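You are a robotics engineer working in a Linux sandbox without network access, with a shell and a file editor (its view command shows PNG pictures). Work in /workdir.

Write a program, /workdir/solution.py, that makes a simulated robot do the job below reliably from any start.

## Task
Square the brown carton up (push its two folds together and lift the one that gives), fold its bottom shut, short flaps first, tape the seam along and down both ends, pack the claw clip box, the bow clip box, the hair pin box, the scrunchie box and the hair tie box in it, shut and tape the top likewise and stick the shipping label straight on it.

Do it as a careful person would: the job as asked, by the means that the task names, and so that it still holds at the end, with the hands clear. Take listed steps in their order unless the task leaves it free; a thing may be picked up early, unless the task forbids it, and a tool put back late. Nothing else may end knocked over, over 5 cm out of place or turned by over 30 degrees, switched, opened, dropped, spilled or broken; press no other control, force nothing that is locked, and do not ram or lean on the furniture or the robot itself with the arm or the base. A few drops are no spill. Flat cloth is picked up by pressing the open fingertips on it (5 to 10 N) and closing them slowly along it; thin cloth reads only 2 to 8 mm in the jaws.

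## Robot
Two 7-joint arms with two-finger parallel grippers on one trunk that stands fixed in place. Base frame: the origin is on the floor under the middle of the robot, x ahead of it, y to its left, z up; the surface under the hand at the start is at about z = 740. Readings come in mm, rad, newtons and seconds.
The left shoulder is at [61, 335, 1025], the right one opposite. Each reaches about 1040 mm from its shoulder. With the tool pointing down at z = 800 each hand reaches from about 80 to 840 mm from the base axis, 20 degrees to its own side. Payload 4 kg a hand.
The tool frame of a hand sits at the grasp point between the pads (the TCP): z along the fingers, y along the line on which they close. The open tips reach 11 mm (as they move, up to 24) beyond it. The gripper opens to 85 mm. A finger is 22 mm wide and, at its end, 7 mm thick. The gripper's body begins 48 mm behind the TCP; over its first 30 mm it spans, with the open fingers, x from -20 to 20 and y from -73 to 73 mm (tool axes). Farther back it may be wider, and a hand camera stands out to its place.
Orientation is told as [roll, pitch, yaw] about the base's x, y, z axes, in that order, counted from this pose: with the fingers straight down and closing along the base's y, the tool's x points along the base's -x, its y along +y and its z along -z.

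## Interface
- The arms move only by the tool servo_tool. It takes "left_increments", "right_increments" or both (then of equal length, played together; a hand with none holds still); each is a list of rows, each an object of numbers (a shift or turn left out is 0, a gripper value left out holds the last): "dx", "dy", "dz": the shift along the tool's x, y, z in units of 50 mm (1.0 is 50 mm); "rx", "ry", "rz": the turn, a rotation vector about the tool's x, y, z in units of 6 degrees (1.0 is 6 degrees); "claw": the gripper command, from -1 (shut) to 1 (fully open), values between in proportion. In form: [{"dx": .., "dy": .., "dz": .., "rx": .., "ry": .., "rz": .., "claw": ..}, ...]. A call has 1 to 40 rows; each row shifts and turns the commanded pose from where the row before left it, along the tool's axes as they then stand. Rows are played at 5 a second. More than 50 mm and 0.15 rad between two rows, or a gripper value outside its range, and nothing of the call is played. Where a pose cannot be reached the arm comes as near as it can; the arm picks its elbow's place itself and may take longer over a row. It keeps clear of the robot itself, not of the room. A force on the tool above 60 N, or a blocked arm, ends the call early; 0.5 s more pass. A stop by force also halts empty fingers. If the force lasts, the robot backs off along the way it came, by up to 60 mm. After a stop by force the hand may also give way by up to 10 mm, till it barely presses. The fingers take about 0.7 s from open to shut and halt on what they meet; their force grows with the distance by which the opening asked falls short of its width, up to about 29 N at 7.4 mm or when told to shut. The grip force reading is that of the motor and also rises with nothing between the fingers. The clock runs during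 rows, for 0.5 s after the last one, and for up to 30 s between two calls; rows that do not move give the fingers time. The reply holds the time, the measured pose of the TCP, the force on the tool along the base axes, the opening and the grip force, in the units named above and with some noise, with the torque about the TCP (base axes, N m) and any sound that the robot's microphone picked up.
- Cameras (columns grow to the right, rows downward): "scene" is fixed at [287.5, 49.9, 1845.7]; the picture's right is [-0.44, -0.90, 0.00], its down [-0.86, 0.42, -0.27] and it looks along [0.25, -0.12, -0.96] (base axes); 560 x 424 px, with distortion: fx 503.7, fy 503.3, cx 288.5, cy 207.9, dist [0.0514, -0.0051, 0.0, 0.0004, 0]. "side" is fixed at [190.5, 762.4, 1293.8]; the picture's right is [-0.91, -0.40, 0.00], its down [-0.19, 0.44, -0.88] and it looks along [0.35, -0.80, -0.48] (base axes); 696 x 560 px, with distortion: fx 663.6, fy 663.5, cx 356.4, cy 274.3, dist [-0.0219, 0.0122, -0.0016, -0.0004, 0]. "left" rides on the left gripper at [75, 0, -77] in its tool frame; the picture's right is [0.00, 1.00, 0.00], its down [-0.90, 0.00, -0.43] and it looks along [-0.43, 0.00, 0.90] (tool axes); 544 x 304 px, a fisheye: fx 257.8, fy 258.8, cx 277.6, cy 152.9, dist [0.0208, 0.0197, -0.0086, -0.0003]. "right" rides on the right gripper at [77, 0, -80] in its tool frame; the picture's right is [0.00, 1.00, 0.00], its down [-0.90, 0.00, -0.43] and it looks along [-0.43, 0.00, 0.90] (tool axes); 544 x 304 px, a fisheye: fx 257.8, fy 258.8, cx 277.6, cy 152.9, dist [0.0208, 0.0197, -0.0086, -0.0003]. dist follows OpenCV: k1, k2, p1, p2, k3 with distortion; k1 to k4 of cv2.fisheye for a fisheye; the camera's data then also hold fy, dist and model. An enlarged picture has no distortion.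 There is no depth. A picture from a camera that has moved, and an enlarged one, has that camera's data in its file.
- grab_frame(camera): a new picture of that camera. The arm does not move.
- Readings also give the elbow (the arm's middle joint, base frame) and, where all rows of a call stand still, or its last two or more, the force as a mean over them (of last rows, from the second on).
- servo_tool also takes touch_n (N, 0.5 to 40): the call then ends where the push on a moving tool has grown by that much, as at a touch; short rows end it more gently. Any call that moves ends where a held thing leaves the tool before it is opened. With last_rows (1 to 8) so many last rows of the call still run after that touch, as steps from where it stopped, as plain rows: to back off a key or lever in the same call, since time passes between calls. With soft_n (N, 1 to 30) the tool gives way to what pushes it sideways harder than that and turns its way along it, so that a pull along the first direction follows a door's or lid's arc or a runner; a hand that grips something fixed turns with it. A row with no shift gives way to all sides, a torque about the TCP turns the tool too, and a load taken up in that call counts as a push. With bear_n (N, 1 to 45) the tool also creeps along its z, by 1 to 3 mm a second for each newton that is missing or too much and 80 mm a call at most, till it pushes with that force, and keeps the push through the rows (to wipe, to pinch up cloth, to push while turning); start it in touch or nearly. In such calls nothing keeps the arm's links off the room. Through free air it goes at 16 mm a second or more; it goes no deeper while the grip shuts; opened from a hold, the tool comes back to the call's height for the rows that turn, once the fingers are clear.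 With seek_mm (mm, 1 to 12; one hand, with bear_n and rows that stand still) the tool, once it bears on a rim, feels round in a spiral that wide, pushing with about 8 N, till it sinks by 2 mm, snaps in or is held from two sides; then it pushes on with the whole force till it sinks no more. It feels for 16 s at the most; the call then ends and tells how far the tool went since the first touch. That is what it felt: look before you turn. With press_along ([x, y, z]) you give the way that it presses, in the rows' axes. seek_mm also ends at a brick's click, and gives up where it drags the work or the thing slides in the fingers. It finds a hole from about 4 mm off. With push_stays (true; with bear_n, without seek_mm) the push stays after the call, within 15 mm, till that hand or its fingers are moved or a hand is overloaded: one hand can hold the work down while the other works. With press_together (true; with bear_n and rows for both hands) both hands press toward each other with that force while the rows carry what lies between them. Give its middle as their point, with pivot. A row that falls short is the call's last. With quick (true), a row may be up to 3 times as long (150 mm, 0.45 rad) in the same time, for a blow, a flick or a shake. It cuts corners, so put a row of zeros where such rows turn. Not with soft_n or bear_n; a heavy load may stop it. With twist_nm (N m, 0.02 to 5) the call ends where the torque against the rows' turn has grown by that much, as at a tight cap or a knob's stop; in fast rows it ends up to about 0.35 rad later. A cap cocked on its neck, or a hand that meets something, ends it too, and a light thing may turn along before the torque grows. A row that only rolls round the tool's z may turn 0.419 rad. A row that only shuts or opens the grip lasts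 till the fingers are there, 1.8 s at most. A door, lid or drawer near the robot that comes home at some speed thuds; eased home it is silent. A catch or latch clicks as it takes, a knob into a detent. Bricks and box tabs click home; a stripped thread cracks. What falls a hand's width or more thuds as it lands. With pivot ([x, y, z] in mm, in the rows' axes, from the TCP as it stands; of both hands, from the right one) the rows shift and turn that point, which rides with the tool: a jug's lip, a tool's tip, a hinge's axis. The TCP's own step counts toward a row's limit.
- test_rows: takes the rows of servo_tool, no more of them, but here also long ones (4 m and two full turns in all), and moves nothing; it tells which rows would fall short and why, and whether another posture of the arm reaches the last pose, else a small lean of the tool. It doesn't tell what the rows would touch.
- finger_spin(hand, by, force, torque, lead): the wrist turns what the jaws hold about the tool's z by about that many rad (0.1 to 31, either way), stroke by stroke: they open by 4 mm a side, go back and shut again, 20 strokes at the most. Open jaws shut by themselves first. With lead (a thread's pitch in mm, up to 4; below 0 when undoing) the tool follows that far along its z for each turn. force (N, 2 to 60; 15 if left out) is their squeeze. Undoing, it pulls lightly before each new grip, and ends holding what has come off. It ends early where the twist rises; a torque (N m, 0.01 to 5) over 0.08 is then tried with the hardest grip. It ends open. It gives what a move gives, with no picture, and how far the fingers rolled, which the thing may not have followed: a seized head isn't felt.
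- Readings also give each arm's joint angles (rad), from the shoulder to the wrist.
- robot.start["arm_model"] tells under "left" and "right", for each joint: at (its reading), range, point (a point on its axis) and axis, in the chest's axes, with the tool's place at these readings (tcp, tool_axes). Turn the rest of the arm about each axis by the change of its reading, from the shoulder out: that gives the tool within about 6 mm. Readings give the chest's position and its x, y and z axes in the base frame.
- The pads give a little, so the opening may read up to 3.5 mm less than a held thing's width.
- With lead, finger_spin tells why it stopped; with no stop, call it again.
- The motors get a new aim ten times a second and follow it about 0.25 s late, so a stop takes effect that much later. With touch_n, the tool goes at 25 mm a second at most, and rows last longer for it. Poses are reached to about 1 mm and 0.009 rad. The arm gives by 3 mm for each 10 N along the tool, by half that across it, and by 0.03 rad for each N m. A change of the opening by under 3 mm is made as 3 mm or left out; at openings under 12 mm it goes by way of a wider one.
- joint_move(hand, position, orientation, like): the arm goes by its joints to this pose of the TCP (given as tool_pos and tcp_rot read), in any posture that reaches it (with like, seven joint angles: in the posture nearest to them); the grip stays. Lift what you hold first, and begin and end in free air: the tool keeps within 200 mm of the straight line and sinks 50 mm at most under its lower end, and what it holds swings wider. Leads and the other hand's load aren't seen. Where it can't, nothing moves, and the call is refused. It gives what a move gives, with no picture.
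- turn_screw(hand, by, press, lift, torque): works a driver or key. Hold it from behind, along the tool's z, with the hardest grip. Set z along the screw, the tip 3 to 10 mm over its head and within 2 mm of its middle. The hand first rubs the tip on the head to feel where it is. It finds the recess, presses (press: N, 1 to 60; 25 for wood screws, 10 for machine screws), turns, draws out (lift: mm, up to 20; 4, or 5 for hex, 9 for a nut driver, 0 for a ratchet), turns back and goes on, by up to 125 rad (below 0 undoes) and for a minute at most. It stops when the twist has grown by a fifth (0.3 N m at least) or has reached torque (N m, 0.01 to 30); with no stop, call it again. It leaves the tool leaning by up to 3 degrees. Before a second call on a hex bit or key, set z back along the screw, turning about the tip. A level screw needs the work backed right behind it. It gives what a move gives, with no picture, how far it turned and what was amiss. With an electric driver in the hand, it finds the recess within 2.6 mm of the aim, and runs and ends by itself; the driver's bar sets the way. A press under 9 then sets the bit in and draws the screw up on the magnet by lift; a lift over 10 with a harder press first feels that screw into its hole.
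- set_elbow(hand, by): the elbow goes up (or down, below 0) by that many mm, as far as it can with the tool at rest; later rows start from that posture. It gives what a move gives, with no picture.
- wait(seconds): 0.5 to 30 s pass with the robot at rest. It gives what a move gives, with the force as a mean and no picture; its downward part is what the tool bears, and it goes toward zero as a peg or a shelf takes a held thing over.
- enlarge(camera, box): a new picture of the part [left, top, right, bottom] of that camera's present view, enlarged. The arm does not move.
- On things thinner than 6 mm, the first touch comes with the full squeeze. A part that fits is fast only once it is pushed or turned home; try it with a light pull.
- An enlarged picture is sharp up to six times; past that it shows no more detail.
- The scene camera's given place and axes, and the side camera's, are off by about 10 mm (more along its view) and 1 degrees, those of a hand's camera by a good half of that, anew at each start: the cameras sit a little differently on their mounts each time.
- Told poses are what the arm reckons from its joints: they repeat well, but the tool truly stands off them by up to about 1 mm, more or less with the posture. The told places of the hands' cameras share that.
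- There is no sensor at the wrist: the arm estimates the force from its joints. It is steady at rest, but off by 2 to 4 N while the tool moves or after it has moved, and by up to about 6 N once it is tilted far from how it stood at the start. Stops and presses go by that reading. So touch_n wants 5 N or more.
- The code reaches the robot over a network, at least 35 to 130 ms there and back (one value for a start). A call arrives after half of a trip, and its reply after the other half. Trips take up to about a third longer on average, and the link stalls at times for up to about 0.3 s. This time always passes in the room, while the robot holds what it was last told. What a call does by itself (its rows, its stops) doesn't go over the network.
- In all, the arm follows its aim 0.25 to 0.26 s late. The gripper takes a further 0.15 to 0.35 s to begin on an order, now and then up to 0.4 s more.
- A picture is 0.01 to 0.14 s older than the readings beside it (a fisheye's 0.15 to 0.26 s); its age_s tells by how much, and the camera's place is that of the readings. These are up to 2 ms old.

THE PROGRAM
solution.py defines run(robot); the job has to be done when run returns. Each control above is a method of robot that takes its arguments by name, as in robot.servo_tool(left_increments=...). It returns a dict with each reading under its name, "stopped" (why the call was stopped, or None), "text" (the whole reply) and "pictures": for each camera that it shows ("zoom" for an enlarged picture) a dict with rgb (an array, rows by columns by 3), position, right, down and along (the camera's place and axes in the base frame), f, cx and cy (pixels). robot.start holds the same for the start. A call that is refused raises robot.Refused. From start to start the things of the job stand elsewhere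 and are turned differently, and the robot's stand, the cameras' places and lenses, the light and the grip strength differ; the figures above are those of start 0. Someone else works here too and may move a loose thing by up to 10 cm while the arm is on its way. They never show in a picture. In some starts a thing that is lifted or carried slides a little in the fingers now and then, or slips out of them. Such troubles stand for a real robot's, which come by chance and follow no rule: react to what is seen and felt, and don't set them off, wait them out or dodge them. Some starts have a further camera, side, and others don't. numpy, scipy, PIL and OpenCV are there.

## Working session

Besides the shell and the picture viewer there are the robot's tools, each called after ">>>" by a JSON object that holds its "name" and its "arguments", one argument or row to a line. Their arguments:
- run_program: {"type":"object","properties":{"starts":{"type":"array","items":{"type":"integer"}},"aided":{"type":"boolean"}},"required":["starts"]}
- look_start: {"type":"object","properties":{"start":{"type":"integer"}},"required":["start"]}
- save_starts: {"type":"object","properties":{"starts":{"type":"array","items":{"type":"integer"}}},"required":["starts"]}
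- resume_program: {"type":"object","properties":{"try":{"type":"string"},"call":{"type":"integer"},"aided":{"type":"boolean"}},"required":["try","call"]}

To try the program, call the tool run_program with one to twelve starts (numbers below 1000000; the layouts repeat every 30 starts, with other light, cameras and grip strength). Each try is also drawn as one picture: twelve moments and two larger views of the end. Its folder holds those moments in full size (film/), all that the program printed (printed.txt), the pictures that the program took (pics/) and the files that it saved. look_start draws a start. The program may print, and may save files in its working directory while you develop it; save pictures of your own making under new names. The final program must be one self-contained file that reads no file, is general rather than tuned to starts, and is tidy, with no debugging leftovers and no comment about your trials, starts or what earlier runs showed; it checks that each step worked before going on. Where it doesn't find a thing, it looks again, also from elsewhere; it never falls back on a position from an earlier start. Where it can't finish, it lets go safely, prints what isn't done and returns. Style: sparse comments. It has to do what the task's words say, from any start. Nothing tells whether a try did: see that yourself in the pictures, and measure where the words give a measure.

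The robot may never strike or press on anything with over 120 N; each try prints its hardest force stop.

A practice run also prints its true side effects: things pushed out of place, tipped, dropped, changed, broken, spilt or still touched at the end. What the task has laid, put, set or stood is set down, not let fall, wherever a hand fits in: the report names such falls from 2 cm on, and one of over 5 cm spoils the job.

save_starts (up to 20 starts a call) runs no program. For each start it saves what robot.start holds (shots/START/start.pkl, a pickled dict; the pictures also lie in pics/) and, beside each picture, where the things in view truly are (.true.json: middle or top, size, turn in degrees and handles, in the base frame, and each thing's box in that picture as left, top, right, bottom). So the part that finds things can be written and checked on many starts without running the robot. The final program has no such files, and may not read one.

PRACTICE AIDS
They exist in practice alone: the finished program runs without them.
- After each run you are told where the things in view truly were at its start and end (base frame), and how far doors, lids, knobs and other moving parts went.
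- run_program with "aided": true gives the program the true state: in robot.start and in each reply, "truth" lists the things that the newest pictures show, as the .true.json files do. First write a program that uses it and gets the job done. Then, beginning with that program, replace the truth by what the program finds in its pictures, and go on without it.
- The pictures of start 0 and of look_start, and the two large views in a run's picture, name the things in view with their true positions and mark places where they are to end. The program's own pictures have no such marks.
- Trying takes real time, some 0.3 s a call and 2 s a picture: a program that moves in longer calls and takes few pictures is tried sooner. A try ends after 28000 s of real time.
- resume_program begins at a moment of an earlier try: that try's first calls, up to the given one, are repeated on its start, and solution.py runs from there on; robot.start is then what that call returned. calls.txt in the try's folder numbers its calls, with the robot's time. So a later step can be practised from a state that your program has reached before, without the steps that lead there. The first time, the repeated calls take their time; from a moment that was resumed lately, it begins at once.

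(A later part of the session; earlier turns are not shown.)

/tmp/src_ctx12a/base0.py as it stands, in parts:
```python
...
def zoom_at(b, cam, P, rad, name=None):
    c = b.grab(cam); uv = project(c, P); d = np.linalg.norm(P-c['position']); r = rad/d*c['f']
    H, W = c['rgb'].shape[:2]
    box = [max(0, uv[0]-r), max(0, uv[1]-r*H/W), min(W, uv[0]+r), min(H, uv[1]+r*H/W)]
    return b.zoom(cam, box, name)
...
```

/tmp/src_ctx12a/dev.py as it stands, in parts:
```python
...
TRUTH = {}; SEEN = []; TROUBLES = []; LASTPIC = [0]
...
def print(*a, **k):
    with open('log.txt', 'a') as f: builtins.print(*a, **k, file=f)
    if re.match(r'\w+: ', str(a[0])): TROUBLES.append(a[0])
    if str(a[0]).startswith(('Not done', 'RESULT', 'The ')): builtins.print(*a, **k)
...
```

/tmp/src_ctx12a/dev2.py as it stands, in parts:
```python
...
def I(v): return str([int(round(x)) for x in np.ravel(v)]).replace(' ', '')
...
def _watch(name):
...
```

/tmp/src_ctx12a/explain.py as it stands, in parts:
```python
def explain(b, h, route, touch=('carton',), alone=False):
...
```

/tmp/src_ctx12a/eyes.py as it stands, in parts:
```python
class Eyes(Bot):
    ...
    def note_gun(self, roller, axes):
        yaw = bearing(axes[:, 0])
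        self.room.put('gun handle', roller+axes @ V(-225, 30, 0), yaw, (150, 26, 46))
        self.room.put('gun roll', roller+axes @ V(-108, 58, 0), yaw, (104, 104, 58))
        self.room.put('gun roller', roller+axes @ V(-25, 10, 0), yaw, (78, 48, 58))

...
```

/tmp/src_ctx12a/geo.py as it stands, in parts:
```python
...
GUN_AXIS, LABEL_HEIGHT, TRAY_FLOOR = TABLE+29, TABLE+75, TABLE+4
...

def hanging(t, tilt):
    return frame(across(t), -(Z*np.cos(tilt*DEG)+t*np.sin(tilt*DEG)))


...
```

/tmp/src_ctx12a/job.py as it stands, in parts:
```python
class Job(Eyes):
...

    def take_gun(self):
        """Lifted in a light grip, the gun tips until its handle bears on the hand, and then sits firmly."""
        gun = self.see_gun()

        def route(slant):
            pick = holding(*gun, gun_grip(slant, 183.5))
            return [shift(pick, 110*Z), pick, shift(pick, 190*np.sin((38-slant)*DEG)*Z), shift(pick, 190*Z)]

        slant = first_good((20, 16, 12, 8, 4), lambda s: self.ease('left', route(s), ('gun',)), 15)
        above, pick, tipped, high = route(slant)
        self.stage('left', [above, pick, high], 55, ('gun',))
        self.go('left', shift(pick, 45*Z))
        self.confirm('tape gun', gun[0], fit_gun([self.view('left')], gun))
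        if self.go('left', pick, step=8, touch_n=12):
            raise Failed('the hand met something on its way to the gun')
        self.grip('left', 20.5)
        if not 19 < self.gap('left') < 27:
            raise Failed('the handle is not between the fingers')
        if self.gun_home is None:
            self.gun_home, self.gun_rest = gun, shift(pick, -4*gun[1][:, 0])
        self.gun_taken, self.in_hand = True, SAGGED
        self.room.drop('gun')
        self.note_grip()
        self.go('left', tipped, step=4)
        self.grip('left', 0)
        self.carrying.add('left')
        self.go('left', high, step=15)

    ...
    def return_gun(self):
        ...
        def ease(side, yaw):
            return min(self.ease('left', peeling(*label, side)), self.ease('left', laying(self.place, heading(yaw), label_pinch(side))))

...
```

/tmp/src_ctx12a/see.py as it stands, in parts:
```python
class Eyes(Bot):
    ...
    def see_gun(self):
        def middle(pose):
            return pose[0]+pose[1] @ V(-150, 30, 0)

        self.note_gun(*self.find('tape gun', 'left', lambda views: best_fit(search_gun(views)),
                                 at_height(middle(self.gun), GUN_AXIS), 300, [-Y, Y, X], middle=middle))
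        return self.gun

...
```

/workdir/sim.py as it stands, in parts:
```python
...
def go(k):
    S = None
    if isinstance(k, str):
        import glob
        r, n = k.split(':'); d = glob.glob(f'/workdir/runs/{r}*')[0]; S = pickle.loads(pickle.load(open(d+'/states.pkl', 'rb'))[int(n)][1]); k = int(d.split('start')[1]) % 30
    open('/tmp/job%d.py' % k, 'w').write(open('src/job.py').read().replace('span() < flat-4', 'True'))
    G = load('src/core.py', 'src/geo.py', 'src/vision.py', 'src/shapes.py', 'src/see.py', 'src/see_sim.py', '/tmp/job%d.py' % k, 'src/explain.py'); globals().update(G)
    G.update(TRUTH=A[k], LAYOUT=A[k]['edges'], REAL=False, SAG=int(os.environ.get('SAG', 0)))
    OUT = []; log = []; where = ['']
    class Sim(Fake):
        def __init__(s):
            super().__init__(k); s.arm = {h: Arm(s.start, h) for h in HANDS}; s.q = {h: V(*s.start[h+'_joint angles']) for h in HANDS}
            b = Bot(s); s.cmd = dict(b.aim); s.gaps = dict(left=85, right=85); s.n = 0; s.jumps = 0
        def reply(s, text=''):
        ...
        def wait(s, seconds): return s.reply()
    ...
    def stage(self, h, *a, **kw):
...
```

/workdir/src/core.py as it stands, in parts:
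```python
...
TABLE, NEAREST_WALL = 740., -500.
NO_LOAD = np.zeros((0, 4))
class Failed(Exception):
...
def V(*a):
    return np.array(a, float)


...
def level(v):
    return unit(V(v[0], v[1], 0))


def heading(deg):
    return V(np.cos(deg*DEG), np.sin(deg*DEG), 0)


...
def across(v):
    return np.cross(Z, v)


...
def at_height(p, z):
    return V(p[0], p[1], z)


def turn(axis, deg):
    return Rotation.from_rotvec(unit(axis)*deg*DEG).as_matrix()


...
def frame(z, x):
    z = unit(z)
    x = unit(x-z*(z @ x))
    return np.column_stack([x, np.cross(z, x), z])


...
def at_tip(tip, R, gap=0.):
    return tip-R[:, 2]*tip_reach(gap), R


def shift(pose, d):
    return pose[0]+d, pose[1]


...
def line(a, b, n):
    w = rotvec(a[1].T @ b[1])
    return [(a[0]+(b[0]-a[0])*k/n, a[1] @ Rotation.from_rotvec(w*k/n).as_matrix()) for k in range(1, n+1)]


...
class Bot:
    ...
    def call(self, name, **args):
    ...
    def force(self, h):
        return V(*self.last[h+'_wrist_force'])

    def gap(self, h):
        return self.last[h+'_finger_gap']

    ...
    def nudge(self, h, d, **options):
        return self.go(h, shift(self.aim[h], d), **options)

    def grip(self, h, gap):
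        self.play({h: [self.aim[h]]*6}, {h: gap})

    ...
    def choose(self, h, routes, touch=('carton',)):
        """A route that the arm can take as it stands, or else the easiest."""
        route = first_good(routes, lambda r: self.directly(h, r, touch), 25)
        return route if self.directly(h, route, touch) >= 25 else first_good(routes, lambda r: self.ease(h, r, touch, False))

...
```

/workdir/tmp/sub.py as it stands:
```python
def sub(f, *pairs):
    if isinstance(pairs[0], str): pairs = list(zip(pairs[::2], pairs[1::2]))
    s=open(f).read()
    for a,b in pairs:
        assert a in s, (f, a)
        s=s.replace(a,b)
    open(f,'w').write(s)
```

```bash
cd /workdir && grep -v ' jm ' runs/070_start88/log.txt | cut -c1-170 | sed -n 1,75p
```

```text
#0 find the things t=0
    set_elbow
    survey @0+12 edge 249 wall -545 mounts [array([ 0.2, -1.3, 11.3, -0.9,  0.4, -0.3]), array([-3.5, -1.7, -5.2, -0.2,  0.3,  0.1])] [96,97]
survey t=98 l[-1,0,-1] r[-1,-2,0] bw=178 lw=2 | c[463,78,742] y-111 t0
#1 square the carton up t=98
    set_elbow
    see_carton @12 roll 0 [436,7] yaw -110 shear 1 flaps [-1,0,-3,0] err [0,-1] 0.6 true 2 [0,0,0,0] [98]
    confirm carton [1,0,0] 0.97
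    see_carton @14 roll 0 [412,17] yaw -97 shear 1 flaps [-1,0,-3,0] err [0,-1] 0.3 true 2 [0,0,0,0] [98]
    confirm carton [1,-1,0] 0.98
    see_carton @16 roll 0 [410,17] yaw -95 shear 1 flaps [0,0,-4,0] err [0,0] 0.6 true 2 [0,0,0,0] [98]
    confirm carton [2,-1,0] 0.97
    see_carton @18 roll 0 [410,19] yaw -91 shear 1 flaps [-1,0,-5,0] err [0,-1] -0.2 true 2 [0,0,0,0] [98]
    confirm carton [1,-1,0] 0.97
push_folds t=242 l[-2,1,0] r[2,0,-1] bw=147 lw=33 rw=33 | c[410,60,742] y-91 t0
    see_carton @21 roll 0 [410,-4] yaw -91 shear 33 flaps [0,-2,14,2] err [1,-1] -0.1 true 33 [0,0,0,0] [95]
set_creases t=304 l[-3,-1,0] r[-1,-1,0] bw=167 lw=13 rw=13 | c[469,57,742] y-111 t0
    see_carton @22+2 roll 0 [444,-14] yaw -111 shear 12 flaps [0,-2,6,1] err [1,-2] 0.0 true 13 [0,0,0,1] [90,98]
    confirm carton [0,0,0] 0.97
    see_carton @25 roll 0 [411,18] yaw -94 shear 4 flaps [0,-2,-1,-1] err [0,-1] 0.5 true 4 [-1,1,1,-1] [98]
    confirm carton [1,-1,0] 0.98
    see_carton @27 roll 0 [411,19] yaw -92 shear 3 flaps [-2,-2,-2,-1] err [0,-1] 0.4 true 4 [-1,1,1,-1] [98]
    confirm carton [1,-2,0] 0.97
push_folds t=400 l[-2,1,-2] r[-2,-2,-1] bbf=-1 bw=146 lbf=-1 lw=34 rw=34 | c[412,59,742] y-92 t0
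    see_carton @30 roll 0 [411,-4] yaw -91 shear 34 flaps [0,-2,15,2] err [1,-1] 0.6 true 34 [-1,1,1,-1] [94]
set_creases t=463 l[-2,0,0] r[0,1,1] bw=166 fbf=1 lbf=-1 lw=14 rw=14 | c[457,63,742] y-104 t0
    see_carton @31+2 roll 0 [440,-10] yaw -104 shear 15 flaps [-1,-1,8,1] err [0,-2] -0.0 true 14 [-1,0,1,0] [97,98]
    confirm carton [0,1,0] 0.98
    see_carton @34 roll 0 [417,15] yaw -90 shear 4 flaps [-1,-1,-1,-2] err [0,0] 0.2 true 5 [-1,1,1,-1] [98]
    confirm carton [1,-3,0] 0.95
push_folds t=533 l[-3,1,-2] r[0,0,0] bbf=-1 bw=146 lbf=-1 lw=34 rw=34 | c[416,66,742] y-90 t0
    see_carton @37 roll 0 [418,2] yaw -90 shear 33 flaps [1,-1,9,-1] err [1,-1] 0.0 true 34 [-1,1,1,-1] [96]
set_creases t=600 l[-3,0,-1] r[-1,0,1] bw=166 fbf=1 lbf=-1 lw=14 rw=14 | c[475,57,742] y-112 t0
square_up t=600 l[-3,0,-1] r[-1,0,1] bw=166 fbf=1 lbf=-1 lw=14 rw=14 | c[475,57,742] y-112 t0
square_up: the carton does not stay square
    see_carton @38+2 roll 0 [448,-13] yaw -112 shear 14 flaps [-1,-1,8,1] err [1,-2] -0.3 true 14 [-1,0,1,0] [97,98]
    confirm carton [0,0,0] 0.97
    see_carton @41 roll 0 [410,18] yaw -94 shear 5 flaps [-1,-1,0,-1] err [0,-1] 0.1 true 5 [-1,1,1,-1] [98]
    confirm carton [1,-1,0] 0.98
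    see_carton @43 roll 0 [410,19] yaw -91 shear 4 flaps [-2,-1,-3,-2] err [0,-1] 0.0 true 5 [-1,1,1,-1] [98]
    confirm carton [1,-2,0] 0.95
push_folds t=710 l[-2,2,-2] r[0,0,0] bbf=-1 bw=147 lbf=-1 lw=33 rw=33 | c[411,63,742] y-91 t0
    see_carton @46 roll 0 [411,-1] yaw -91 shear 33 flaps [0,-2,13,0] err [1,-1] -0.3 true 33 [-1,1,1,-1] [95]
set_creases t=772 l[-3,2,-1] r[2,0,0] bw=166 fbf=1 lbf=-1 lw=14 rw=14 | c[471,53,742] y-113 t0
    see_carton @47+2 roll 0 [442,-16] yaw -113 shear 14 flaps [-1,0,9,1] err [0,-2] -0.4 true 14 [-1,0,1,1] [97,98]
    confirm carton [0,0,0] 0.98
    see_carton @50 roll 0 [420,16] yaw -99 shear 5 flaps [-1,0,0,-1] err [0,-1] -0.2 true 5 [-1,1,1,-1] [98]
    confirm carton [1,-1,0] 0.96
    see_carton @52 roll 0 [409,17] yaw -92 shear 5 flaps [-1,0,-2,0] err [-1,0] 0.3 true 5 [-1,1,1,-1] [98]
    confirm carton [1,-2,0] 0.96
push_folds t=867 l[-3,0,-1] r[0,0,0] bbf=-1 bw=146 lbf=-1 lw=34 rw=34 | c[412,69,742] y-92 t0
    see_carton @55 roll 0 [410,6] yaw -91 shear 34 flaps [0,-1,16,1] err [0,-1] 0.7 true 34 [-1,1,1,-1] [95]
set_creases t=930 l[-3,1,0] r[0,1,0] bw=166 fbf=1 lbf=-1 lw=14 rw=14 | c[466,60,742] y-112 t0
    see_carton @56+2 roll 0 [439,-9] yaw -112 shear 14 flaps [-1,-1,9,1] err [0,-2] -0.0 true 14 [-1,0,1,0] [97,98]
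    confirm carton [0,0,0] 0.97
    see_carton @59 roll 0 [416,13] yaw -99 shear 5 flaps [-2,-1,0,-2] err [0,-1] 0.4 true 5 [-1,1,1,-1] [98]
    confirm carton [1,-1,0] 0.96
    see_carton @61 roll 0 [413,19] yaw -91 shear 4 flaps [-2,-1,-1,-2] err [1,-1] 0.2 true 5 [-1,1,1,-1] [98]
    confirm carton [1,-2,0] 0.96
push_folds t=1027 l[-3,1,-2] r[1,-2,0] bbf=-1 bw=145 lbf=-1 lw=35 rw=35 | c[414,62,742] y-91 t0
    see_carton @64 roll 0 [414,-1] yaw -91 shear 34 flaps [0,-2,18,1] err [1,-2] 0.3 true 35 [-1,1,1,-1] [95]
set_creases t=1093 l[-3,-2,0] r[1,0,0] bw=164 fbf=1 lbf=-1 lw=16 rw=16 | c[460,64,742] y-104 t0
square_up t=1093 l[-3,-2,0] r[1,0,0] bw=164 fbf=1 lbf=-1 lw=16 rw=16 | c[460,64,742] y-104 t0
square_up: the carton does not stay square
    see_carton @65+2 roll 0 [443,-8] yaw -104 shear 16 flaps [-2,1,11,1] err [1,-2] -0.2 true 16 [-1,0,1,1] [96,98]
    confirm carton [0,1,0] 0.98
    see_carton @68 roll 0 [411,11] yaw -93 shear 4 flaps [-2,1,7,5] err [0,-3] 0.4 true 5 [-1,1,1,-1] [97]
    confirm carton [1,0,0] 0.96
push_folds t=1184 l[-4,1,-3] r[0,0,-2] bbf=-1 bw=147 lbf=-1 lw=33 rw=33 | c[414,63,742] y-93 t0
    see_carton @71 roll 0 [411,-2] yaw -92 shear 32 flaps [0,-1,21,6] err [0,-2] 0.9 true 33 [-1,1,1,-1] [95]
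set_creases t=1245 l[-4,0,0] r[1,1,-1] bw=166 fbf=1 lbf=-1 lw=14 rw=14 | c[458,64,742] y-105 t0
    see_carton @72+2 roll 0 [439,-8] yaw -105 shear 14 flaps [-1,0,9,1] err [0,-2] -0.4 true 14 [-1,0,1,0] [97,98]
    confirm carton [0,0,0] 0.97
    see_carton @75 roll 0 [411,17] yaw -91 shear 5 flaps [-1,0,0,-1] err [0,0] 0.1 true 5 [-1,1,1,-1] [98]
    confirm carton [1,-3,0] 0.96
```

```bash
cd /workdir && cat src/vision.py src/shapes.py; cat tmp/vt.py
```

```text
# Hue and its tolerance, least and most strength of colour, all told from the grey that goes with the table's wood.
COLOURS = {'grey': (0, 360, -1, .15), 'white': (0, 360, -1, .15), 'wood': (8, 25, .15, .4), 'card': (5, 11, .4, 9), 'tape': (2, 11, .75, 9),
           'blue': (182, 14, .25, 9), 'claw clip box': (233, 25, .17, 9), 'bow clip box': (-53, 25, .15, 9),
           'hair pin box': (156, 14, .25, 9), 'scrunchie box': (22, 8, .5, 9), 'hair tie box': (118, 22, .14, 9)}
MAP_CORNER, MAP_CELL = V(120, -860, 0), 3.
MAP = MAP_CORNER+MAP_CELL*np.moveaxis(np.mgrid[:340, :560, :1][..., 0], 0, -1)


def block(x, y, z):
    return V(*[(a, b, c) for a in x for b in y for c in z])


def cuboid(size):
    return block(*np.outer(size, (-.5, .5)))


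def drum(x, y, radius, z):
    return V(*[(x+radius*np.cos(a), y+radius*np.sin(a), c) for a in np.arange(32)*np.pi/16 for c in z])


def ramp(x, width):
    return np.clip(.5+x/width, 0, 1)


class View:
    """A hand camera's picture, the rays of its pixels and their colours."""

    def __init__(self, picture, pose, gap):
        self.rgb, self.pose, self.gap = picture['rgb'], pose, gap
        self.told = picture['position'], np.column_stack([picture[k] for k in ('right', 'down', 'along')])
        self.focus, self.centre, self.bend = V(picture['f'], picture['fy']), V(picture['cx'], picture['cy']), V(*picture['dist'])
        self.local = self.unbend(np.dstack(np.indices(self.rgb.shape[:2])[::-1]))
        r, g, b = np.log(cv2.GaussianBlur(np.float32(self.rgb), (0, 0), .8)+3).transpose(2, 0, 1)
        self.light, self.tint = (r+g+b)/3, r-b+1j*(g-(r+b)/2)
        self.bright = ramp(self.light-np.percentile(self.light, 80)+.5, .3)
        self.settle(np.zeros(6), 0, 30)

    def unbend(self, pixels):
        d = (pixels-self.centre)/self.focus
        angles = np.linspace(0, 1.3, 200)
        r = norm(d)[..., None]+1e-9
        angle = np.interp(r, angles*np.polyval([*self.bend[::-1], 1], angles**2), angles)
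        return np.concatenate([d/r*np.sin(angle), np.cos(angle)], -1)

    def mounted(self, error):
        p, R = self.told
        return p+R @ error[:3], R @ Rotation.from_rotvec(error[3:]*DEG).as_matrix()

    def settle(self, error, wood, margin=3):
        """Takes the error of the camera's mount and the tint of the wood into account."""
        self.place, self.axes = self.mounted(error)
        self.rays = np.float32(self.local @ self.axes.T)
        colour = self.tint-wood+(.28+.04j)
        self.hue, self.strength = np.angle(colour)/DEG, np.abs(colour)
        half, (p, R) = self.gap/2, self.pose
        finger = block((-11, 11), (half, half+13), (-20, tip_reach(self.gap))), np.r_[block((-14, 14), (half, half+25), [-18]), block((-20, 20), (0, half/5+62), [-55])]
        self.clear = self.outside([p+(part*(1, side, 1)) @ R.T for part in finger for side in (1, -1)], self.rays) > margin
        self.clear &= self.light > 2.5

    def within(self, low, high):
        """The same view, without what lies beyond the table's corners."""
        part = copy(self)
        spots = (self.place+self.rays*(TABLE-self.place[2])/np.minimum(self.rays[..., 2:], -.01))[..., :2]
        part.clear = self.clear & np.all((spots > low[:2]+8) & (spots < high[:2]-8), -1)
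        return part

    def outside(self, parts, rays):
        """How many pixels each ray passes outside of these convex parts."""
        nearest = np.inf
        for part in parts:
            d = unit(part-self.place)
            flat = d @ frame(d.mean(0), self.axes[:, 0]+.3*self.axes[:, 1])
            rim = d[cv2.convexHull(np.float32(flat[:, :2]/flat[:, 2:]), returnPoints=False)[:, 0]]
            normals = np.cross(np.roll(rim, -1, 0), rim)
            nearest = np.minimum(nearest, (np.float32(unit(normals)) @ rays.reshape(-1, 3).T).max(0))
        return self.focus[0]*nearest.reshape(rays.shape[:-1])

    def share(self, *colours):
        total = np.zeros(self.hue.shape)
        for colour in colours:
            hue, tolerance, least, most = COLOURS[colour]
            total += np.minimum.reduce([ramp(tolerance-np.abs(wrap(self.hue-hue)), 6), ramp(self.strength-least, .1),
                                        ramp(most-self.strength, .1), self.bright+(colour != 'white')])
        return np.minimum(total, 1)

    def pixels(self, P):
        d = (P-self.place) @ self.axes
        r = norm(d[..., :2])[..., None]+1e-9
        angle = np.minimum(np.arctan2(r, d[..., 2:]), 1.3)
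        return np.float32(self.centre+self.focus*d[..., :2]/r*angle*np.polyval([*self.bend[::-1], 1], angle**2))

    def sample(self, image, P):
        return cv2.remap(np.float32(image), self.pixels(P).reshape(len(P), -1, 2), None, cv2.INTER_LINEAR).reshape(P.shape[:-1])


def wood_tint(views):
    """On the table, the wood's tint lies between that of grey things and that of card."""
    spots = MAP[100:220:4, 110:430:4]+TABLE*Z
    tints = np.concatenate([(v.sample(v.tint.real, spots)+1j*v.sample(v.tint.imag, spots))[v.sample(v.clear, spots) == 1] for v in views])
    tints = tints[np.abs(tints.real-np.median(tints.real)) < .1]
    return np.median(tints.real)+1j*np.median(tints.imag)


def chart(views, z, *colours):
    """A map of how much of these colours the views show at the height z."""
    total = weight = 0
    for v in views:
        steep = v.clear*np.maximum(-v.rays[..., 2], 0)**4
        total, weight = total+v.sample(v.share(*colours)*steep, MAP+z*Z), weight+v.sample(steep, MAP+z*Z)
    return total/(weight+.005)


def patches(mask):
    """The area, middle, yaw and width of each patch on a map."""
    mask = cv2.morphologyEx(cv2.morphologyEx(np.uint8(mask), cv2.MORPH_CLOSE, np.ones((3, 3))), cv2.MORPH_OPEN, np.ones((3, 3)))
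    found = []
    for outline in cv2.findContours(mask, cv2.RETR_EXTERNAL, cv2.CHAIN_APPROX_SIMPLE)[0]:
        a, b, c, _ = MAP_CORNER+MAP_CELL*np.c_[cv2.boxPoints(cv2.minAreaRect(outline))[:, ::-1], np.zeros(4)]
        found.append((cv2.contourArea(outline)*MAP_CELL**2, (a+c)/2, bearing(max(a-b, c-b, key=norm)), min(norm(a-b), norm(c-b))))
    return found


def largest(views, z, *colours):
    found = patches(chart(views, z, *colours) > .5)
    if not found:
        raise Failed(f'no {colours[0]} in sight')
    return max(found, key=lambda patch: patch[0])


def fit(views, layers, model, guess, spread, warp=None):
    """Moves a model until its outlines lie on those in the views; also tells how well they agree.

    The model gives convex parts for each layer; a layer names its own colours and those that surely aren't its.
    """
    sheets = []
    for v in views:
        for k, (own, foreign) in enumerate(layers):
            seen = v.share(*own)
            sheets.append((v, k, seen, v.clear & (seen+v.share(*foreign) > .6)))

    def outside(x, all_rays):
        parts = model(x)
        return [v.outside(warp(x, v, parts[k]) if warp else parts[k], rays) for (v, k, _, _), rays in zip(sheets, all_rays)]

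    def near_outlines(x, width):
        step, picked = max(1, int(width/2)), []
        thinned, size = np.s_[::step, ::step], 2*int(2.5*width/step)+1
        for (v, _, seen, known), far in zip(sheets, outside(x, [s[0].rays[thinned] for s in sheets])):
            band = (cv2.morphologyEx(np.uint8(far < .7), cv2.MORPH_GRADIENT, np.ones((size, size))) > 0) & known[thinned]
            skip = band.sum()//1500+1
            picked.append((v.rays[thinned][band][::skip], seen[thinned][band][::skip], np.full(band.sum(), step*skip**.5)[::skip]))
        rays, seen, weights = zip(*picked)
        return rays, np.concatenate(seen), np.concatenate(weights)

    def misfit(x, rays, seen, width):
        return .5-.5*np.tanh(np.concatenate(outside(x, rays))/width)-seen

    x = guess = V(*guess)
    for width in (10, 10, 5, 2.5, 1.2):
        rays, seen, weights = near_outlines(x, width)
        for _ in range(4):
            costs = V(*[np.r_[misfit(y, rays, seen, width)*weights/(3*width**.5), (y-guess)/spread] for y in [x, *(x+.05*np.eye(len(x)))]])
            step = np.linalg.lstsq((costs[1:]-costs[0]).T/.05, costs[0], rcond=None)[0]
            x = x-step/max(1, np.abs(step).max()/(2*width))
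    rays, seen, _ = near_outlines(x, 2.4)
    far = np.concatenate(outside(x, rays))
    wrong = np.abs((far < 0)-seen)[np.abs(far) > 2]
    return x, 1-(wrong.sum()+20)/(len(wrong)+40)


ANY = tuple(COLOURS)
ON_TABLE, TUMBLED, IN_FINGERS = V(99, 99, .01, .01, .01, 30), V(99, 99, 30, 20, 20, 30), V(30, .7, 30, .5, 6, .5)
OPEN = np.zeros(4)
GOOD = .82


def carton_parts(place, yaw, roll, shear, flaps):
    """Flaps holds the angles of the short and the long pair on the side that is being worked on."""
    side, walls, parts = V(np.cos(shear*DEG), 0, np.sin(shear*DEG)), [], []
    bottom, top = (flaps, OPEN) if roll < 180 else (OPEN+90, flaps)
    for k, sign in enumerate((-1, 1, -1, 1)):
        along, half, hinge, out, middle = (side, 75, 41.7, np.cross(Y, side), 105*X) if k < 2 else (X, 105, 45.5, Z, 75*side)
        out, middle = sign*out, sign*(middle+1.75*out)
        walls.append(middle+cuboid((2*half+1.7, 2*hinge, 3.5)) @ V(along, Y, out))
        for end, angle in ((-Y, bottom[k]*DEG), (Y, top[k]*DEG)):
            c, s = np.cos(angle), np.sin(angle)
            parts.append(middle+hinge*end+block((3-half, half-3), (0, 75.7), (-1.75, 1.75)) @ V(along, c*end-s*out, s*end+c*out))
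    height = {90: 121, 270: 47.5}.get(roll, 3.5+75*side[2])
    R = turn(Z, yaw) @ turn(X, -roll)
    return [at_height(place, TABLE+height)+part @ R.T for part in [np.concatenate(walls)]+parts]


def fit_carton(views, place, axis, roll, shear, flaps):
    x, agree = fit(views, [(('card',), ('grey', 'wood', 'blue'))], lambda x: [carton_parts(x, x[2], roll, x[3], x[4:])],
                   (*place[:2], bearing(axis), shear, *flaps), V(99, 99, 30, 1.5 if roll else 30, 5, 5, 10, 10))
    return (at_height(x, TABLE), heading(x[2]), roll, x[3], x[4:]), agree


def search_carton(views, place, axis, rolls, shear, flaps):
    yield fit_carton(views, place, axis, rolls[0], shear, flaps)
    _, middle, yaw, _ = largest(views, TABLE+1.2*shear, 'card')
    for roll in dict.fromkeys(rolls):
        shapes = [(angle, OPEN) for angle in (2, 35, 65, 88)] if roll == 0 else [(88, OPEN)]
        if roll % 180:
            shapes += [(88, V(90, 90, angle, angle)) for angle in (0, 50, 90)]
            shapes.sort(key=lambda shape: norm(shape[1]-flaps))
        for shape in shapes:
            for turned in (0, wrap(yaw-bearing(axis), 90)):
                yield fit_carton(views, middle, turn(Z, turned) @ axis, roll, *shape)


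def fit_mount(views):
    """Finds how a camera sits on its mount, and the flat carton with it, from the carton's outline."""

    def remounted(x, view, parts):
        p, R = view.mounted(x[3:])
        return [view.place+(part-p) @ R @ view.axes.T for part in parts]

    _, middle, yaw, _ = largest(views, TABLE, 'card')
    return fit(views, [(('card',), ANY)], lambda x: [carton_parts(x, x[2], 0, 2, OPEN)],
               (*middle[:2], wrap(yaw+90, 180)-90, *[0]*6), V(99, 99, 30, 8, 8, 12, .8, .8, .8), remounted)


def fit_body(views, layers, parts, pose, spread=ON_TABLE, axes=np.eye(3)):
    """Spread tells how far the pose may shift along these axes and turn about them."""

    def moved(x):
        return pose[0]+axes @ x[:3], Rotation.from_rotvec(axes @ x[3:]*DEG).as_matrix() @ pose[1]

    def model(x):
        p, R = moved(x)
        return [[p+part @ R.T for part in layer] for layer in parts]

    x, agree = fit(views, layers, model, np.zeros(6), spread)
    return moved(x), agree


def fit_box(views, name, pose, spread=ON_TABLE):
    return fit_body(views, [((name,), ANY)], [[cuboid(BOXES[name])]], pose, spread)


def fit_label(views, pose, axes=np.eye(3)):
    return fit_body(views, [(('white',), ('wood', 'card'))], [[cuboid((100, 70, .2))]], pose, ON_TABLE, axes)


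GUN_HANDLE, GUN_ROLL = block((-294, -165), (19, 41), (-15, 15)), drum(-102, 56, 54.3, (-25, 25))


def fit_gun(views, pose, spread=ON_TABLE, axes=np.eye(3), ground='wood'):
    """The roll's outside is glossy and may mirror the ground, so it need not show its colour."""
    facing = unit(views[0].place-pose[0]-pose[1] @ GUN_ROLL.mean(0)) @ pose[1][:, 2]
    hub, face = [drum(-102, 56, radius, [25.3*np.sign(facing)]) for radius in (37.6, 54.3)]
    parts = [[GUN_HANDLE, hub], [GUN_HANDLE, face]] if abs(facing) > .5 else [[GUN_HANDLE], [GUN_HANDLE, GUN_ROLL]]
    layers = (('blue',), (ground, 'tape')), ((), (ground,)), (('blue', 'tape'), ())
    return fit_body(views, layers, parts+[[GUN_HANDLE, GUN_ROLL]], pose, spread, axes)


def best_fit(fits, enough=.92):
    """The first of these fits that agrees well with the pictures, or else the best."""
    best = None, 0
    with suppress(Failed):
        for found in fits:
            best = max(best, found, key=lambda pair: pair[1])
            if best[1] > enough:
                break
    return best


def search_box(views, name, floor_at):
    _, middle, yaw, _ = largest(views, TABLE+25, name)
    for spread in (ON_TABLE, TUMBLED)[:len(views)]:
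        for lying in (np.eye(3), turn(X, 90), turn(Z, 90) @ turn(Y, 90)):
            pose = at_height(middle, floor_at(middle)+np.abs(lying[2]) @ BOXES[name]/2), turn(Z, yaw) @ lying
            yield fit_box(views, name, pose, spread)


def search_gun(views):
    handles = [(middle, yaw+way) for area, middle, yaw, width in patches(chart(views, TABLE+45, 'blue') > .4)
               if area > 900 and width < 50 for way in (0, 180)]
    rolls = chart(views, TABLE+50, 'blue', 'tape', 'card')
    handles.sort(key=lambda h: -rolls[norm(MAP-h[0]-135*heading(h[1])) < 60].sum())
    for handle, yaw in handles[:2]:
        for over, lift in ((0, 0), (180, 0), (90, 0), (-90, 12))[:4 if len(views) > 1 else 1]:
            R = turn(Z, yaw) @ turn(Y, -lift) @ turn(X, over)
            yield fit_gun(views, (at_height(handle, GUN_AXIS+lift)-R @ GUN_HANDLE.mean(0), R), TUMBLED if over else ON_TABLE)


def search_label(views):
    found = [patch for patch in patches(chart(views, LABEL_HEIGHT, 'white') > .5) if patch[1][1] > 0 and 2000 < patch[0] < 12000]
    for _, middle, yaw, _ in sorted(found, key=lambda patch: abs(patch[0]-6500))[:4]:
        yield fit_label(views, (at_height(middle, LABEL_HEIGHT), turn(Z, wrap(yaw, 180))))


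def table_corners(views):
    wood = cv2.morphologyEx(np.uint8(chart(views, TABLE, 'wood') > .5), cv2.MORPH_OPEN, np.ones((7, 7)))
    rows, columns = np.flatnonzero(wood.sum(1) > 40), np.flatnonzero(wood.sum(0) > 30)
    if len(rows) < 130 or len(columns) < 300:
        raise Failed('too little of the table is in sight')
    return MAP[rows[0], columns[0]], MAP[rows[-1], columns[-1]]


def find_tray(views):
    boxes = largest(views, TABLE+25, *BOXES)[1]
    for area, middle, yaw, _ in patches(chart(views, TABLE+10, 'grey', *BOXES) > .5):
        if 34000 < area < 56000 and norm(middle-boxes) < 130:
            return middle, yaw
    raise Failed('no tray in sight')


def find_leaflet(views):
    """The leaflet's pose stands at the middle of its lower edge, with y toward its back."""
    parts = [[cuboid((420, 2, 318)) @ turn(X, -33).T+V(0, 87, 133), block((-210, 210), (0, 190), (0, 2))]]
    labels = cv2.connectedComponents(np.uint8(chart(views, TABLE, 'grey') > .6))[1]
    paper = MAP[labels == 1+np.bincount(labels.ravel(), minlength=2)[1:].argmax()]
    left, right = [paper[np.argmin(paper @ V(1, slope, 0))] for slope in (-.35, .35)]
    return fit_body(views, [(('grey',), ('wood',))], parts, (at_height((left+right)/2, TABLE), turn(Z, bearing(right-left))))


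def stands_out(view, spots, aside):
    """How much the colour at each spot differs from that on both sides of it."""

    def colour(steps):
        around = spots[:, None]+np.outer(steps, aside)
        return np.stack([view.sample(image, around).mean(1) for image in (view.tint.real, view.tint.imag, view.light)], 1)

    middle = colour(np.arange(-8, 9, 2))
    return np.minimum(*[norm(middle-colour(side*np.arange(42, 59, 2))) for side in (1, -1)])
import sys, time, os; sys.path[:0]=['tmp','.']
from show import *
from off import load
G=load('src/core.py','src/geo.py','src/vision.py',*(['src/shapes.py'] if os.path.exists('src/shapes.py') else [])); G['DEBUG']=1; G['DBG']={}; globals().update(G)
np.set_printoptions(precision=1, suppress=True, linewidth=200)
RUNS=[f[5:].split('/')[0] for f in sorted(glob.glob('runs/05[5-9]*/data.pkl'))]
def raw(d): return View(d['pic'],d['pose'],d['gap'])
def flat_truth(T):
    c=T['brown carton']; return V(*(V(*c['centre'])+75*heading(c['yaw']))[:2],c['yaw'])
def cal(run, show=False):
    f='tmp/cal_%s.pkl'%run
    if not os.path.exists(f):
        D=data(run); C={}; x0=flat_truth(D[11]['truth'])
        for h in HANDS:
            vs=[raw(d) for d in D if d['tag']=='survey' and d['hand']==h]; w=wood_tint(vs)
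            vs+=[raw(d) for d in D[12:15] if d['hand']==h and np.abs(flat_truth(d['truth'])-x0).max()<.1 and 'brown carton' in d['seen']]
            [v.settle(np.zeros(6),w,25) for v in vs]
            x,q=fit_mount(vs); C[h]=x[3:],w
            if show: print(len(vs),x[:3]-x0,x[3:],'%.3f'%q,end=' | ')
        pickle.dump(C,open(f,'wb'))
    return pickle.load(open(f,'rb'))
def view(d,C):
    v=raw(d); v.settle(*C[d['hand']]); return v
def overlay(v,parts,colour=(0,255,0),im=None,k=2):
    im=cv2.resize(np.uint8(np.clip(v.rgb*1.4,0,255)),None,fx=k,fy=k,interpolation=cv2.INTER_CUBIC) if im is None else im
    D=cv2.resize(np.float32(v.outside(parts,v.rays)),None,fx=k,fy=k); im[np.abs(D)<.3]=colour; return im
def carton_truth(d):
    T=d['truth']; c=T['brown carton']; roll=d['me']['roll']; n='brown carton '; side='bottom' if roll<180 else 'top'
    if not all(n+k in T for k in ('back wall','left wall')): return None
    m=(V(*c['centre'])+T[n+'back wall']['centre'])/2; yaw=c['yaw']
    if roll in (90,270): yaw=bearing(d['me']['axis'])+wrap(yaw-bearing(d['me']['axis']),180)
    return V(m[0],m[1],yaw,T[n+'left wall']['now'],*[T.get(n+k+' '+side+' flap',{'now':0})['now'] for k in ('left','right','front','back')])
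```

```bash
cd /workdir && grep -v ' jm ' runs/070_start88/log.txt | cut -c1-170 | grep -B6 -A8 '^#2'; grep -v ' jm ' runs/070_start92/log.txt | cut -c1-170 | grep -B6 -A8 '^#2'
```

```text
    see_carton @87 roll 0 [411,-4] yaw -93 shear 34 flaps [0,-3,11,0] err [2,-1] 0.3 true 34 [-1,1,1,-1] [95]
set_creases t=1540 l[-3,0,0] r[0,2,0] bw=169 fbf=1 lbf=-1 lw=11 rw=11 | c[474,51,742] y-114 t0
square_up t=1540 l[-3,0,0] r[0,2,0] bw=169 fbf=1 lbf=-1 lw=11 rw=11 | c[474,51,742] y-114 t0
square_up: the carton does not stay square
    see_carton @88+2 roll 0 [439,-30] yaw -112 shear 169 flaps [3,-11,8,3] err [-4,-14] 1.7 true 11 [-1,0,1,0] [97,87]
square_up t=1564 l[-2,1,-2] r[1,0,0] bw=169 lw=11 rw=11 | c[474,51,742] y-114 t0
#2 turn it bottom up t=1564
    see_carton @90 roll 0 [441,-29] yaw -113 shear 173 flaps [9,-2,-1,4] err [-3,-13] 1.2 true 11 [-1,0,1,0] [90]
    confirm carton [-4,-3,0] 0.79
turn_carton t=1608 l[-3,0,-2] r[1,1,-2] bw=169 fbf=1 lbf=-1 lw=11 rw=11 | c[474,51,742] y-114 t0
    see_carton @93 roll 0 [440,-28] yaw -113 shear 173 flaps [9,4,1,6] err [-4,-12] 0.7 true 11 [-1,0,1,0] [91]
    confirm carton [1,4,0] 0.75
turn_carton t=1662 l[-4,0,-1] r[1,1,-1] bw=169 fbf=1 lbf=-1 lw=11 rw=11 | c[474,51,742] y-114 t0
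    see_carton @96 roll 0 [440,-27] yaw -113 shear 173 flaps [8,6,-3,13] err [-4,-11] 0.6 true 11 [-1,0,1,0] [91]
    confirm carton [0,1,0] 0.75
    confirm carton [0,0,0] 0.97
push_folds t=1936 l[2,-1,-2] r[0,0,-1] bw=145 lw=35 rw=35 | c[322,-36,742] y-90 t0
    see_carton @104 roll 0 [323,-99] yaw -90 shear 35 flaps [1,0,5,3] err [1,-1] 0.0 true 35 [0,0,0,0] [95]
set_creases t=2007 l[0,0,-1] r[-1,0,0] bbf=1 bw=170 lw=10 rw=10 | c[383,-39,742] y-111 t0
    see_carton @105+2 roll 0 [352,-121] yaw -109 shear 166 flaps [-1,-7,10,10] err [-4,-13] 2.4 true 10 [0,0,0,1] [97,87]
square_up t=2016 l[1,0,0] r[-1,0,0] bbf=1 bw=170 lw=10 rw=10 | c[383,-39,742] y-111 t0
#2 turn it bottom up t=2016
    see_carton @107 roll 0 [355,-120] yaw -109 shear 172 flaps [4,2,1,8] err [-1,-12] 2.0 true 10 [0,0,0,1] [92]
    confirm carton [8,16,0] 0.79
turn_carton t=2044 l[2,-1,-3] r[1,0,1] bbf=1 bw=170 lw=10 rw=10 | c[383,-39,742] y-111 t0
turn_to: the carton is not where it was
    see_carton @110 roll 0 [355,-121] yaw -109 shear 172 flaps [9,5,-5,7] err [-2,-13] 2.2 true 10 [0,0,0,1] [93]
    confirm carton [7,17,0] 0.78
turn_carton t=2090 l[1,-2,-2] r[-2,0,-1] bbf=1 bw=170 lw=10 rw=10 | c[383,-39,742] y-111 t0
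turn_to: the carton is not where it was
```

```bash
cd /workdir && cat > tmp/e.py <<'E'
from sub import sub
sub('src/shapes.py', """    return (at_height(x, TABLE), heading(x[2]), roll, x[3], x[4:]), agree
""", """    return (at_height(x, TABLE), heading(x[2]), roll, x[3], x[4:]), agree*(x[3] < 120)
""")
E
python3 tmp/e.py; for d in runs/05[5-9]* runs/06* runs/07*; do f=$d/log.txt; [ -f $f ] || f=$d/printed.txt; echo -n "${d#runs/}:$(grep -c '^#' $f)/$(grep -c -i 'thud' $f)/$(grep -c 'left the tool' $f) "; done; echo; grep -h -i 'thud\|left the tool' runs/06*/log.txt runs/07*/log.txt | cut -c1-160 | head -20; ls runs/070_start93
```

```text
055_start0:18/0/0 056_start61:6/0/0 056_start62:2/0/0 056_start64:1/0/0 056_start67:16/0/0 057_start67:0/1/1 058_start67:0/0/1 059_start31:5/0/0 059_start32:2/0/0 059_start33:16/0/0 059_start38:2/0/0 059_start41:18/0/0 059_start45:6/0/0 059_start51:16/0/0 059_start58:9/0/0 060_start70:1/0/0 060_start71:1/0/0 061_start70:18/0/0 061_start71:6/0/0 061_start72:6/0/0 061_start73:18/0/0 061_start74:6/0/0 061_start75:18/0/0 061_start76:18/0/0 061_start77:6/0/0 062_start73:1/0/0 063_start74:1/0/0 064_start77:1/0/0 065_start73:2/0/0 066_start78:18/0/0 066_start79:18/0/0 066_start80:18/0/0 066_start81:18/0/0 066_start82:16/0/0 066_start83:18/0/0 066_start84:18/0/0 066_start85:3/0/0 066_start86:18/0/0 066_start87:18/0/0 067_start85:0/0/0 068_start81:0/0/0 069_start81:0/0/0 070_start88:4/0/0 070_start89:18/0/0 070_start90:18/0/0 070_start91:18/0/0 070_start92:4/0/0 070_start93:18/0/0 070_start94:18/0/0 070_start95:18/0/0 070_start96:18/0/0 070_start97:18/0/0 
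calls.txt
data.pkl
elbow.txt
film
film.png
log.txt
pics
printed.txt
solution.py
states.pkl
```

```bash
cd /workdir && cat > tmp/e.py <<'E'
from sub import sub
sub('src/geo.py', """def hanging(t, tilt):""", '''def tipping(roller, axes, side):
    """Pushes a gun that stands on its edge over, right side up."""
    roll, way = roller+axes @ V(-102, 56, 0), -level(axes[:, 2])
    return [at_tip(roll+a*way+z*Z, frame(-Z, side*across(way))) for a, z in ((-48, 130), (-48, 36), (45, 36), (45, 130))]


def turning_over(gun, home, side, way_round):
    """Raises the end of the handle till the gun hangs, and lays it back on its other side."""

    def pose(where, rise, x, slant=0., lift=0.):
        along, nose = level(where[1][:, 0]), at_height(where[0]+30*where[1][:, 1], GUN_AXIS+lift)
        return nose-258*turn(across(along), rise) @ along, turn(across(along), -slant) @ frame(-Z, x*along)

    up = [pose(gun, 0, side, 0, 110), *[pose(gun, rise, side) for rise in range(0, 76, 15)], pose(gun, 75, side, 0, 140)]
    down = [pose(home, 65, -side, 0, 160), pose(home, 65, -side, 50, 160), *[pose(home, rise, -side, rise*.77) for rise in range(65, -1, -13)]]
    halfway = (up[-1][0]+down[0][0])/2, turn(Z, way_round) @ line(up[-1], down[0], 2)[0][1]
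    return up+[halfway]+down+[shift(down[-1], 120*Z)]


def hanging(t, tilt):''')
sub('src/job.py', '''    def take_gun(self):
        """Lifted in a light grip, the gun tips until its handle bears on the hand, and then sits firmly."""
        gun = self.see_gun()
''', '''    def right_gun(self):
        """Looks at the gun and, if it has fallen, lays it right side up."""
        for _ in range(4):
            gun = self.see_gun()
            up = gun[1][2, 2]
            if up > .5:
                return gun
            if up > -.5:
                route = self.choose('left', [tipping(*gun, side) for side in (1, -1)], ('gun',))
                self.stage('left', route, 0, ('gun',))
                self.go('left', *route[1:], step=8, touch_n=15)
                continue
            route = self.choose('left', [turning_over(gun, self.gun_home, side, way) for way in (0, 180) for side in (1, -1)], ('gun',))
            self.stage('left', route, 55, ('gun',))
            if self.go('left', route[1], step=8, touch_n=12):
                raise Failed('the hand met something on its way to the gun')
            self.grip('left', 18)
            self.go('left', *route[2:-1], step=8, angle=3)
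            self.grip('left', 50)
            self.go('left', route[-1], step=10)
            self.note_gun(*self.gun_home)
        raise Failed('the gun does not lie right side up')

    def take_gun(self):
        """Lifted in a light grip, the gun tips until its handle bears on the hand, and then sits firmly."""
        gun = self.right_gun()
''')
E
python3 tmp/e.py; cat > exp/g1.py <<'E'
_watch('right_gun')
def gstate(b, tag):
    b.call('grab_frame', camera='scene'); g = TRUTH.get('blue tape gun')
    print('   G', tag, g and (I(g['centre']), I(g['handles'][0]), 'yaw %.0f tilt %.0f' % (g['yaw'], g['tilt'])), 'gap %.1f' % b.gap('left'), I(b.force('left')))
def steps(self):
    def flip():
        gun = self.see_gun(); self.gun_home = self.gun_home or gun
        home = (gun[0]+gun[1] @ V(0, 0, 0), gun[1])
        route = self.choose('left', [turning_over(gun, home, side, way) for way in (0, 180) for side in (1, -1)], ('gun',))
        self.stage('left', route, 55, ('gun',))
        self.go('left', route[1], step=8, touch_n=12); self.grip('left', 18)
        for k, pose in enumerate(route[2:-1]):
            self.go('left', pose, step=8, angle=3)
            if k in (4, 5, 8, 9, 11, 14):
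                gstate(self, k); zoom_at(self, 'side' if 'side' in CAMS else 'scene', at_height(gun[0]+gun[1] @ V(-140, 30, 0), 900), 300, 'f%02d' % k)
        self.grip('left', 50); self.go('left', route[-1], step=10); gstate(self, 'flipped')
        self.gun_home = None
    def first():
        self.take_gun(); self.home = self.gun_home; self.return_gun()
    def back():
        self.gun_home = self.home; self.return_gun(); gstate(self, 'back')
    def drop():
        if not self.gun_taken: self.take_gun()
        self.nudge('left', -25*Z); self.carrying.clear(); self.grip('left', 40); self.wait(2); self.gun_taken = False; self.arm['left'].load = NO_LOAD; self.note_gun(*self.home); gstate(self, 'dropped')
    return [('survey', self.survey), ('first', first), ('flip', flip), ('back', back)]+[('drop', drop), ('back', back)]*3
Job.steps = steps
E
cat > exp/h6.py <<'E'
def steps():
    def t(yaw, over):
        g = J.see_gun(); J.gun_home = g; mid = g[0]+g[1] @ V(-150, 30, 0); R = turn(Z, yaw) @ g[1] @ turn(X, over)
        gun = at_height(mid, GUN_AXIS+(40 if over == 90 else 0))-R @ V(-150, 30, 0), R
        J.note_gun(*gun)
        routes = [tipping(*gun, s) for s in (1, -1)] if over == 90 else [turning_over(gun, g, side, way) for way in (0, 180) for side in (1, -1)]
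        OUT.append('%d' % max(-99, max(J.ease('left', r, ('gun',)) for r in routes)))
        J.note_gun(*g)
    return [(0, J.survey)]+[(0, t, yaw, over) for over in (180, 90) for yaw in (0, 40, -40, 90, -90, 180)]
J.steps = steps
E
time HOOK=exp/h6.py LIM=-50 python3 sim.py 0 1 2 3 5 7 8 11 15 19 | cut -c1-200
```

```text
0 ok -99 -99 -99 -99 -99 -99 99 99 99 99 99 99 
1 ok 14 14 14 13 14 14 99 99 99 99 99 99 
2 ok 22 22 20 22 22 22 99 99 99 96 99 99 
3 ok 40 46 38 52 -7 52 99 99 99 99 99 99 
5 ok 26 26 28 28 -5 26 99 99 99 99 99 99 
7 ok 12 16 13 12 13 16 99 99 99 99 99 99 
8 ok 23 16 20 2 21 23 99 99 99 99 99 99 
11 ok -99 -99 -99 -99 -99 -99 99 99 99 99 99 99 
15 ok 38 38 36 38 0 38 99 99 99 99 99 99 
19 ok -99 0 -99 10 -6 10 99 99 99 99 99 99 
real	0m46.047s
user	1m28.608s
sys	0m0.258s
```

```bash
cd /workdir && cat > exp/h7.py <<'E'
def steps():
    def t(yaw, over):
        g = J.see_gun(); J.gun_home = g; mid = g[0]+g[1] @ V(-150, 30, 0); R = turn(Z, yaw) @ g[1] @ turn(X, over)
        gun = at_height(mid, GUN_AXIS)-R @ V(-150, 30, 0), R
        J.note_gun(*gun)
        routes = [turning_over(gun, g, side, way) for way in (0, 180) for side in (1, -1)]
        OUT.append('%s' % g[0].astype(int)); OUT.extend(explain(J, 'left', r, ('gun',), True) for r in routes)
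    return [(0, J.survey), (0, t, 0, 180)]
J.steps = steps
E
HOOK=exp/h7.py LIM=-50 python3 sim.py 0 1 7 11 19 8| cut -c1-200
```

```text
0 ok [734 154 769] [-89 miss @14/57] [-4777 miss @15/57] [-2518 miss @15/57] [-2626 miss @15/57] 
1 ok [549 133 769] [14 j4 @49/57] [13 j6 @34/57] [-17 miss @44/57] [14 j4 @49/57] 
7 ok [662 239 769] [12 j6 @34/57] [20 j6 @16/57] [8 j6 @34/57] [6 j7 @16/57] 
11 ok [756 283 769] [-2918 miss @15/57] [-2761 miss @15/57] [-3701 miss @15/57] [-40 miss @7/57] 
19 ok [718 177 769] [-119 miss @2/57] [-4386 miss @16/57] [-4664 miss @16/57] [-4473 miss @16/57] 
8 ok [614 249 769] [24 j6 @34/57] [4 j6 @34/57] [3 j6 @34/57] [12 j4 @48/57] 
```

```bash
cd /workdir && cat > tmp/e.py <<'E'
from sub import sub
sub('src/geo.py', """        return nose-258*turn(across(along), rise) @ along, turn(across(along), -slant) @ frame(-Z, x*along)

    up = [pose(gun, 0, side, 0, 110), *[pose(gun, rise, side) for rise in range(0, 76, 15)], pose(gun, 75, side, 0, 140)]
    down = [pose(home, 65, -side, 0, 160), pose(home, 65, -side, 50, 160), *[pose(home, rise, -side, rise*.77) for rise in range(65, -1, -13)]]
""", """        return nose-258*turn(across(along), rise) @ along-2*min(rise, 40)*along, turn(across(along), -slant) @ frame(-Z, x*along)

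    up = [pose(gun, 0, side, 0, 110), pose(gun, 0, side), pose(gun, 45, side), pose(gun, 50, side, 0, 120)]
    down = [pose(home, 65, -side, 15, 90), pose(home, 65, -side, 50, 90), *[pose(home, rise, -side, rise*.77) for rise in range(65, -1, -13)]]
""")
sub('exp/g1.py', "if k in (4, 5, 8, 9, 11, 14):", "if k in (0, 1, 3, 4, 5, 7):")
E
python3 tmp/e.py; HOOK=exp/h6.py LIM=-50 python3 sim.py 0 1 2 3 5 7 8 11 15 19 | cut -c1-200; HOOK=exp/h7.py LIM=-50 python3 sim.py 0 1 11 19| cut -c1-200
```

```text
0 ok 68 56 46 41 3 -99 99 99 99 99 99 99 
1 ok -99 -99 -99 -99 -99 -99 99 99 99 99 99 99 
2 ok -99 -99 -99 -99 -99 -99 99 99 99 96 99 99 
3 ok 31 31 31 31 -7 31 99 99 99 99 99 99 
5 ok 17 17 17 17 -5 17 99 99 99 99 99 99 
7 ok 9 10 9 10 10 10 99 99 99 99 99 99 
8 ok -99 -99 -99 -99 -99 -99 99 99 99 99 99 99 
11 ok 64 65 65 51 17 -99 99 99 99 99 99 99 
15 ok 22 22 22 22 0 22 99 99 99 99 99 99 
19 ok 62 53 62 45 -6 40 99 99 99 99 99 99 
0 ok [734 154 769] [70 j4 @38/48] [70 j4 @38/48] [41 j6 @10/50] [47 j6 @10/50] 
1 ok [549 133 769] [-16 pole/ball1 @7/48] [-209 miss @15/48] [-717 miss @20/50] [-448 miss @21/50] 
11 ok [756 283 769] [65 j4 @38/48] [52 j4 @38/48] [43 j6 @20/50] [37 j6 @20/50] 
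19 ok [718 177 769] [62 j4 @38/48] [62 j4 @38/48] [41 j5 @26/50] [60 j4 @40/50] 
```

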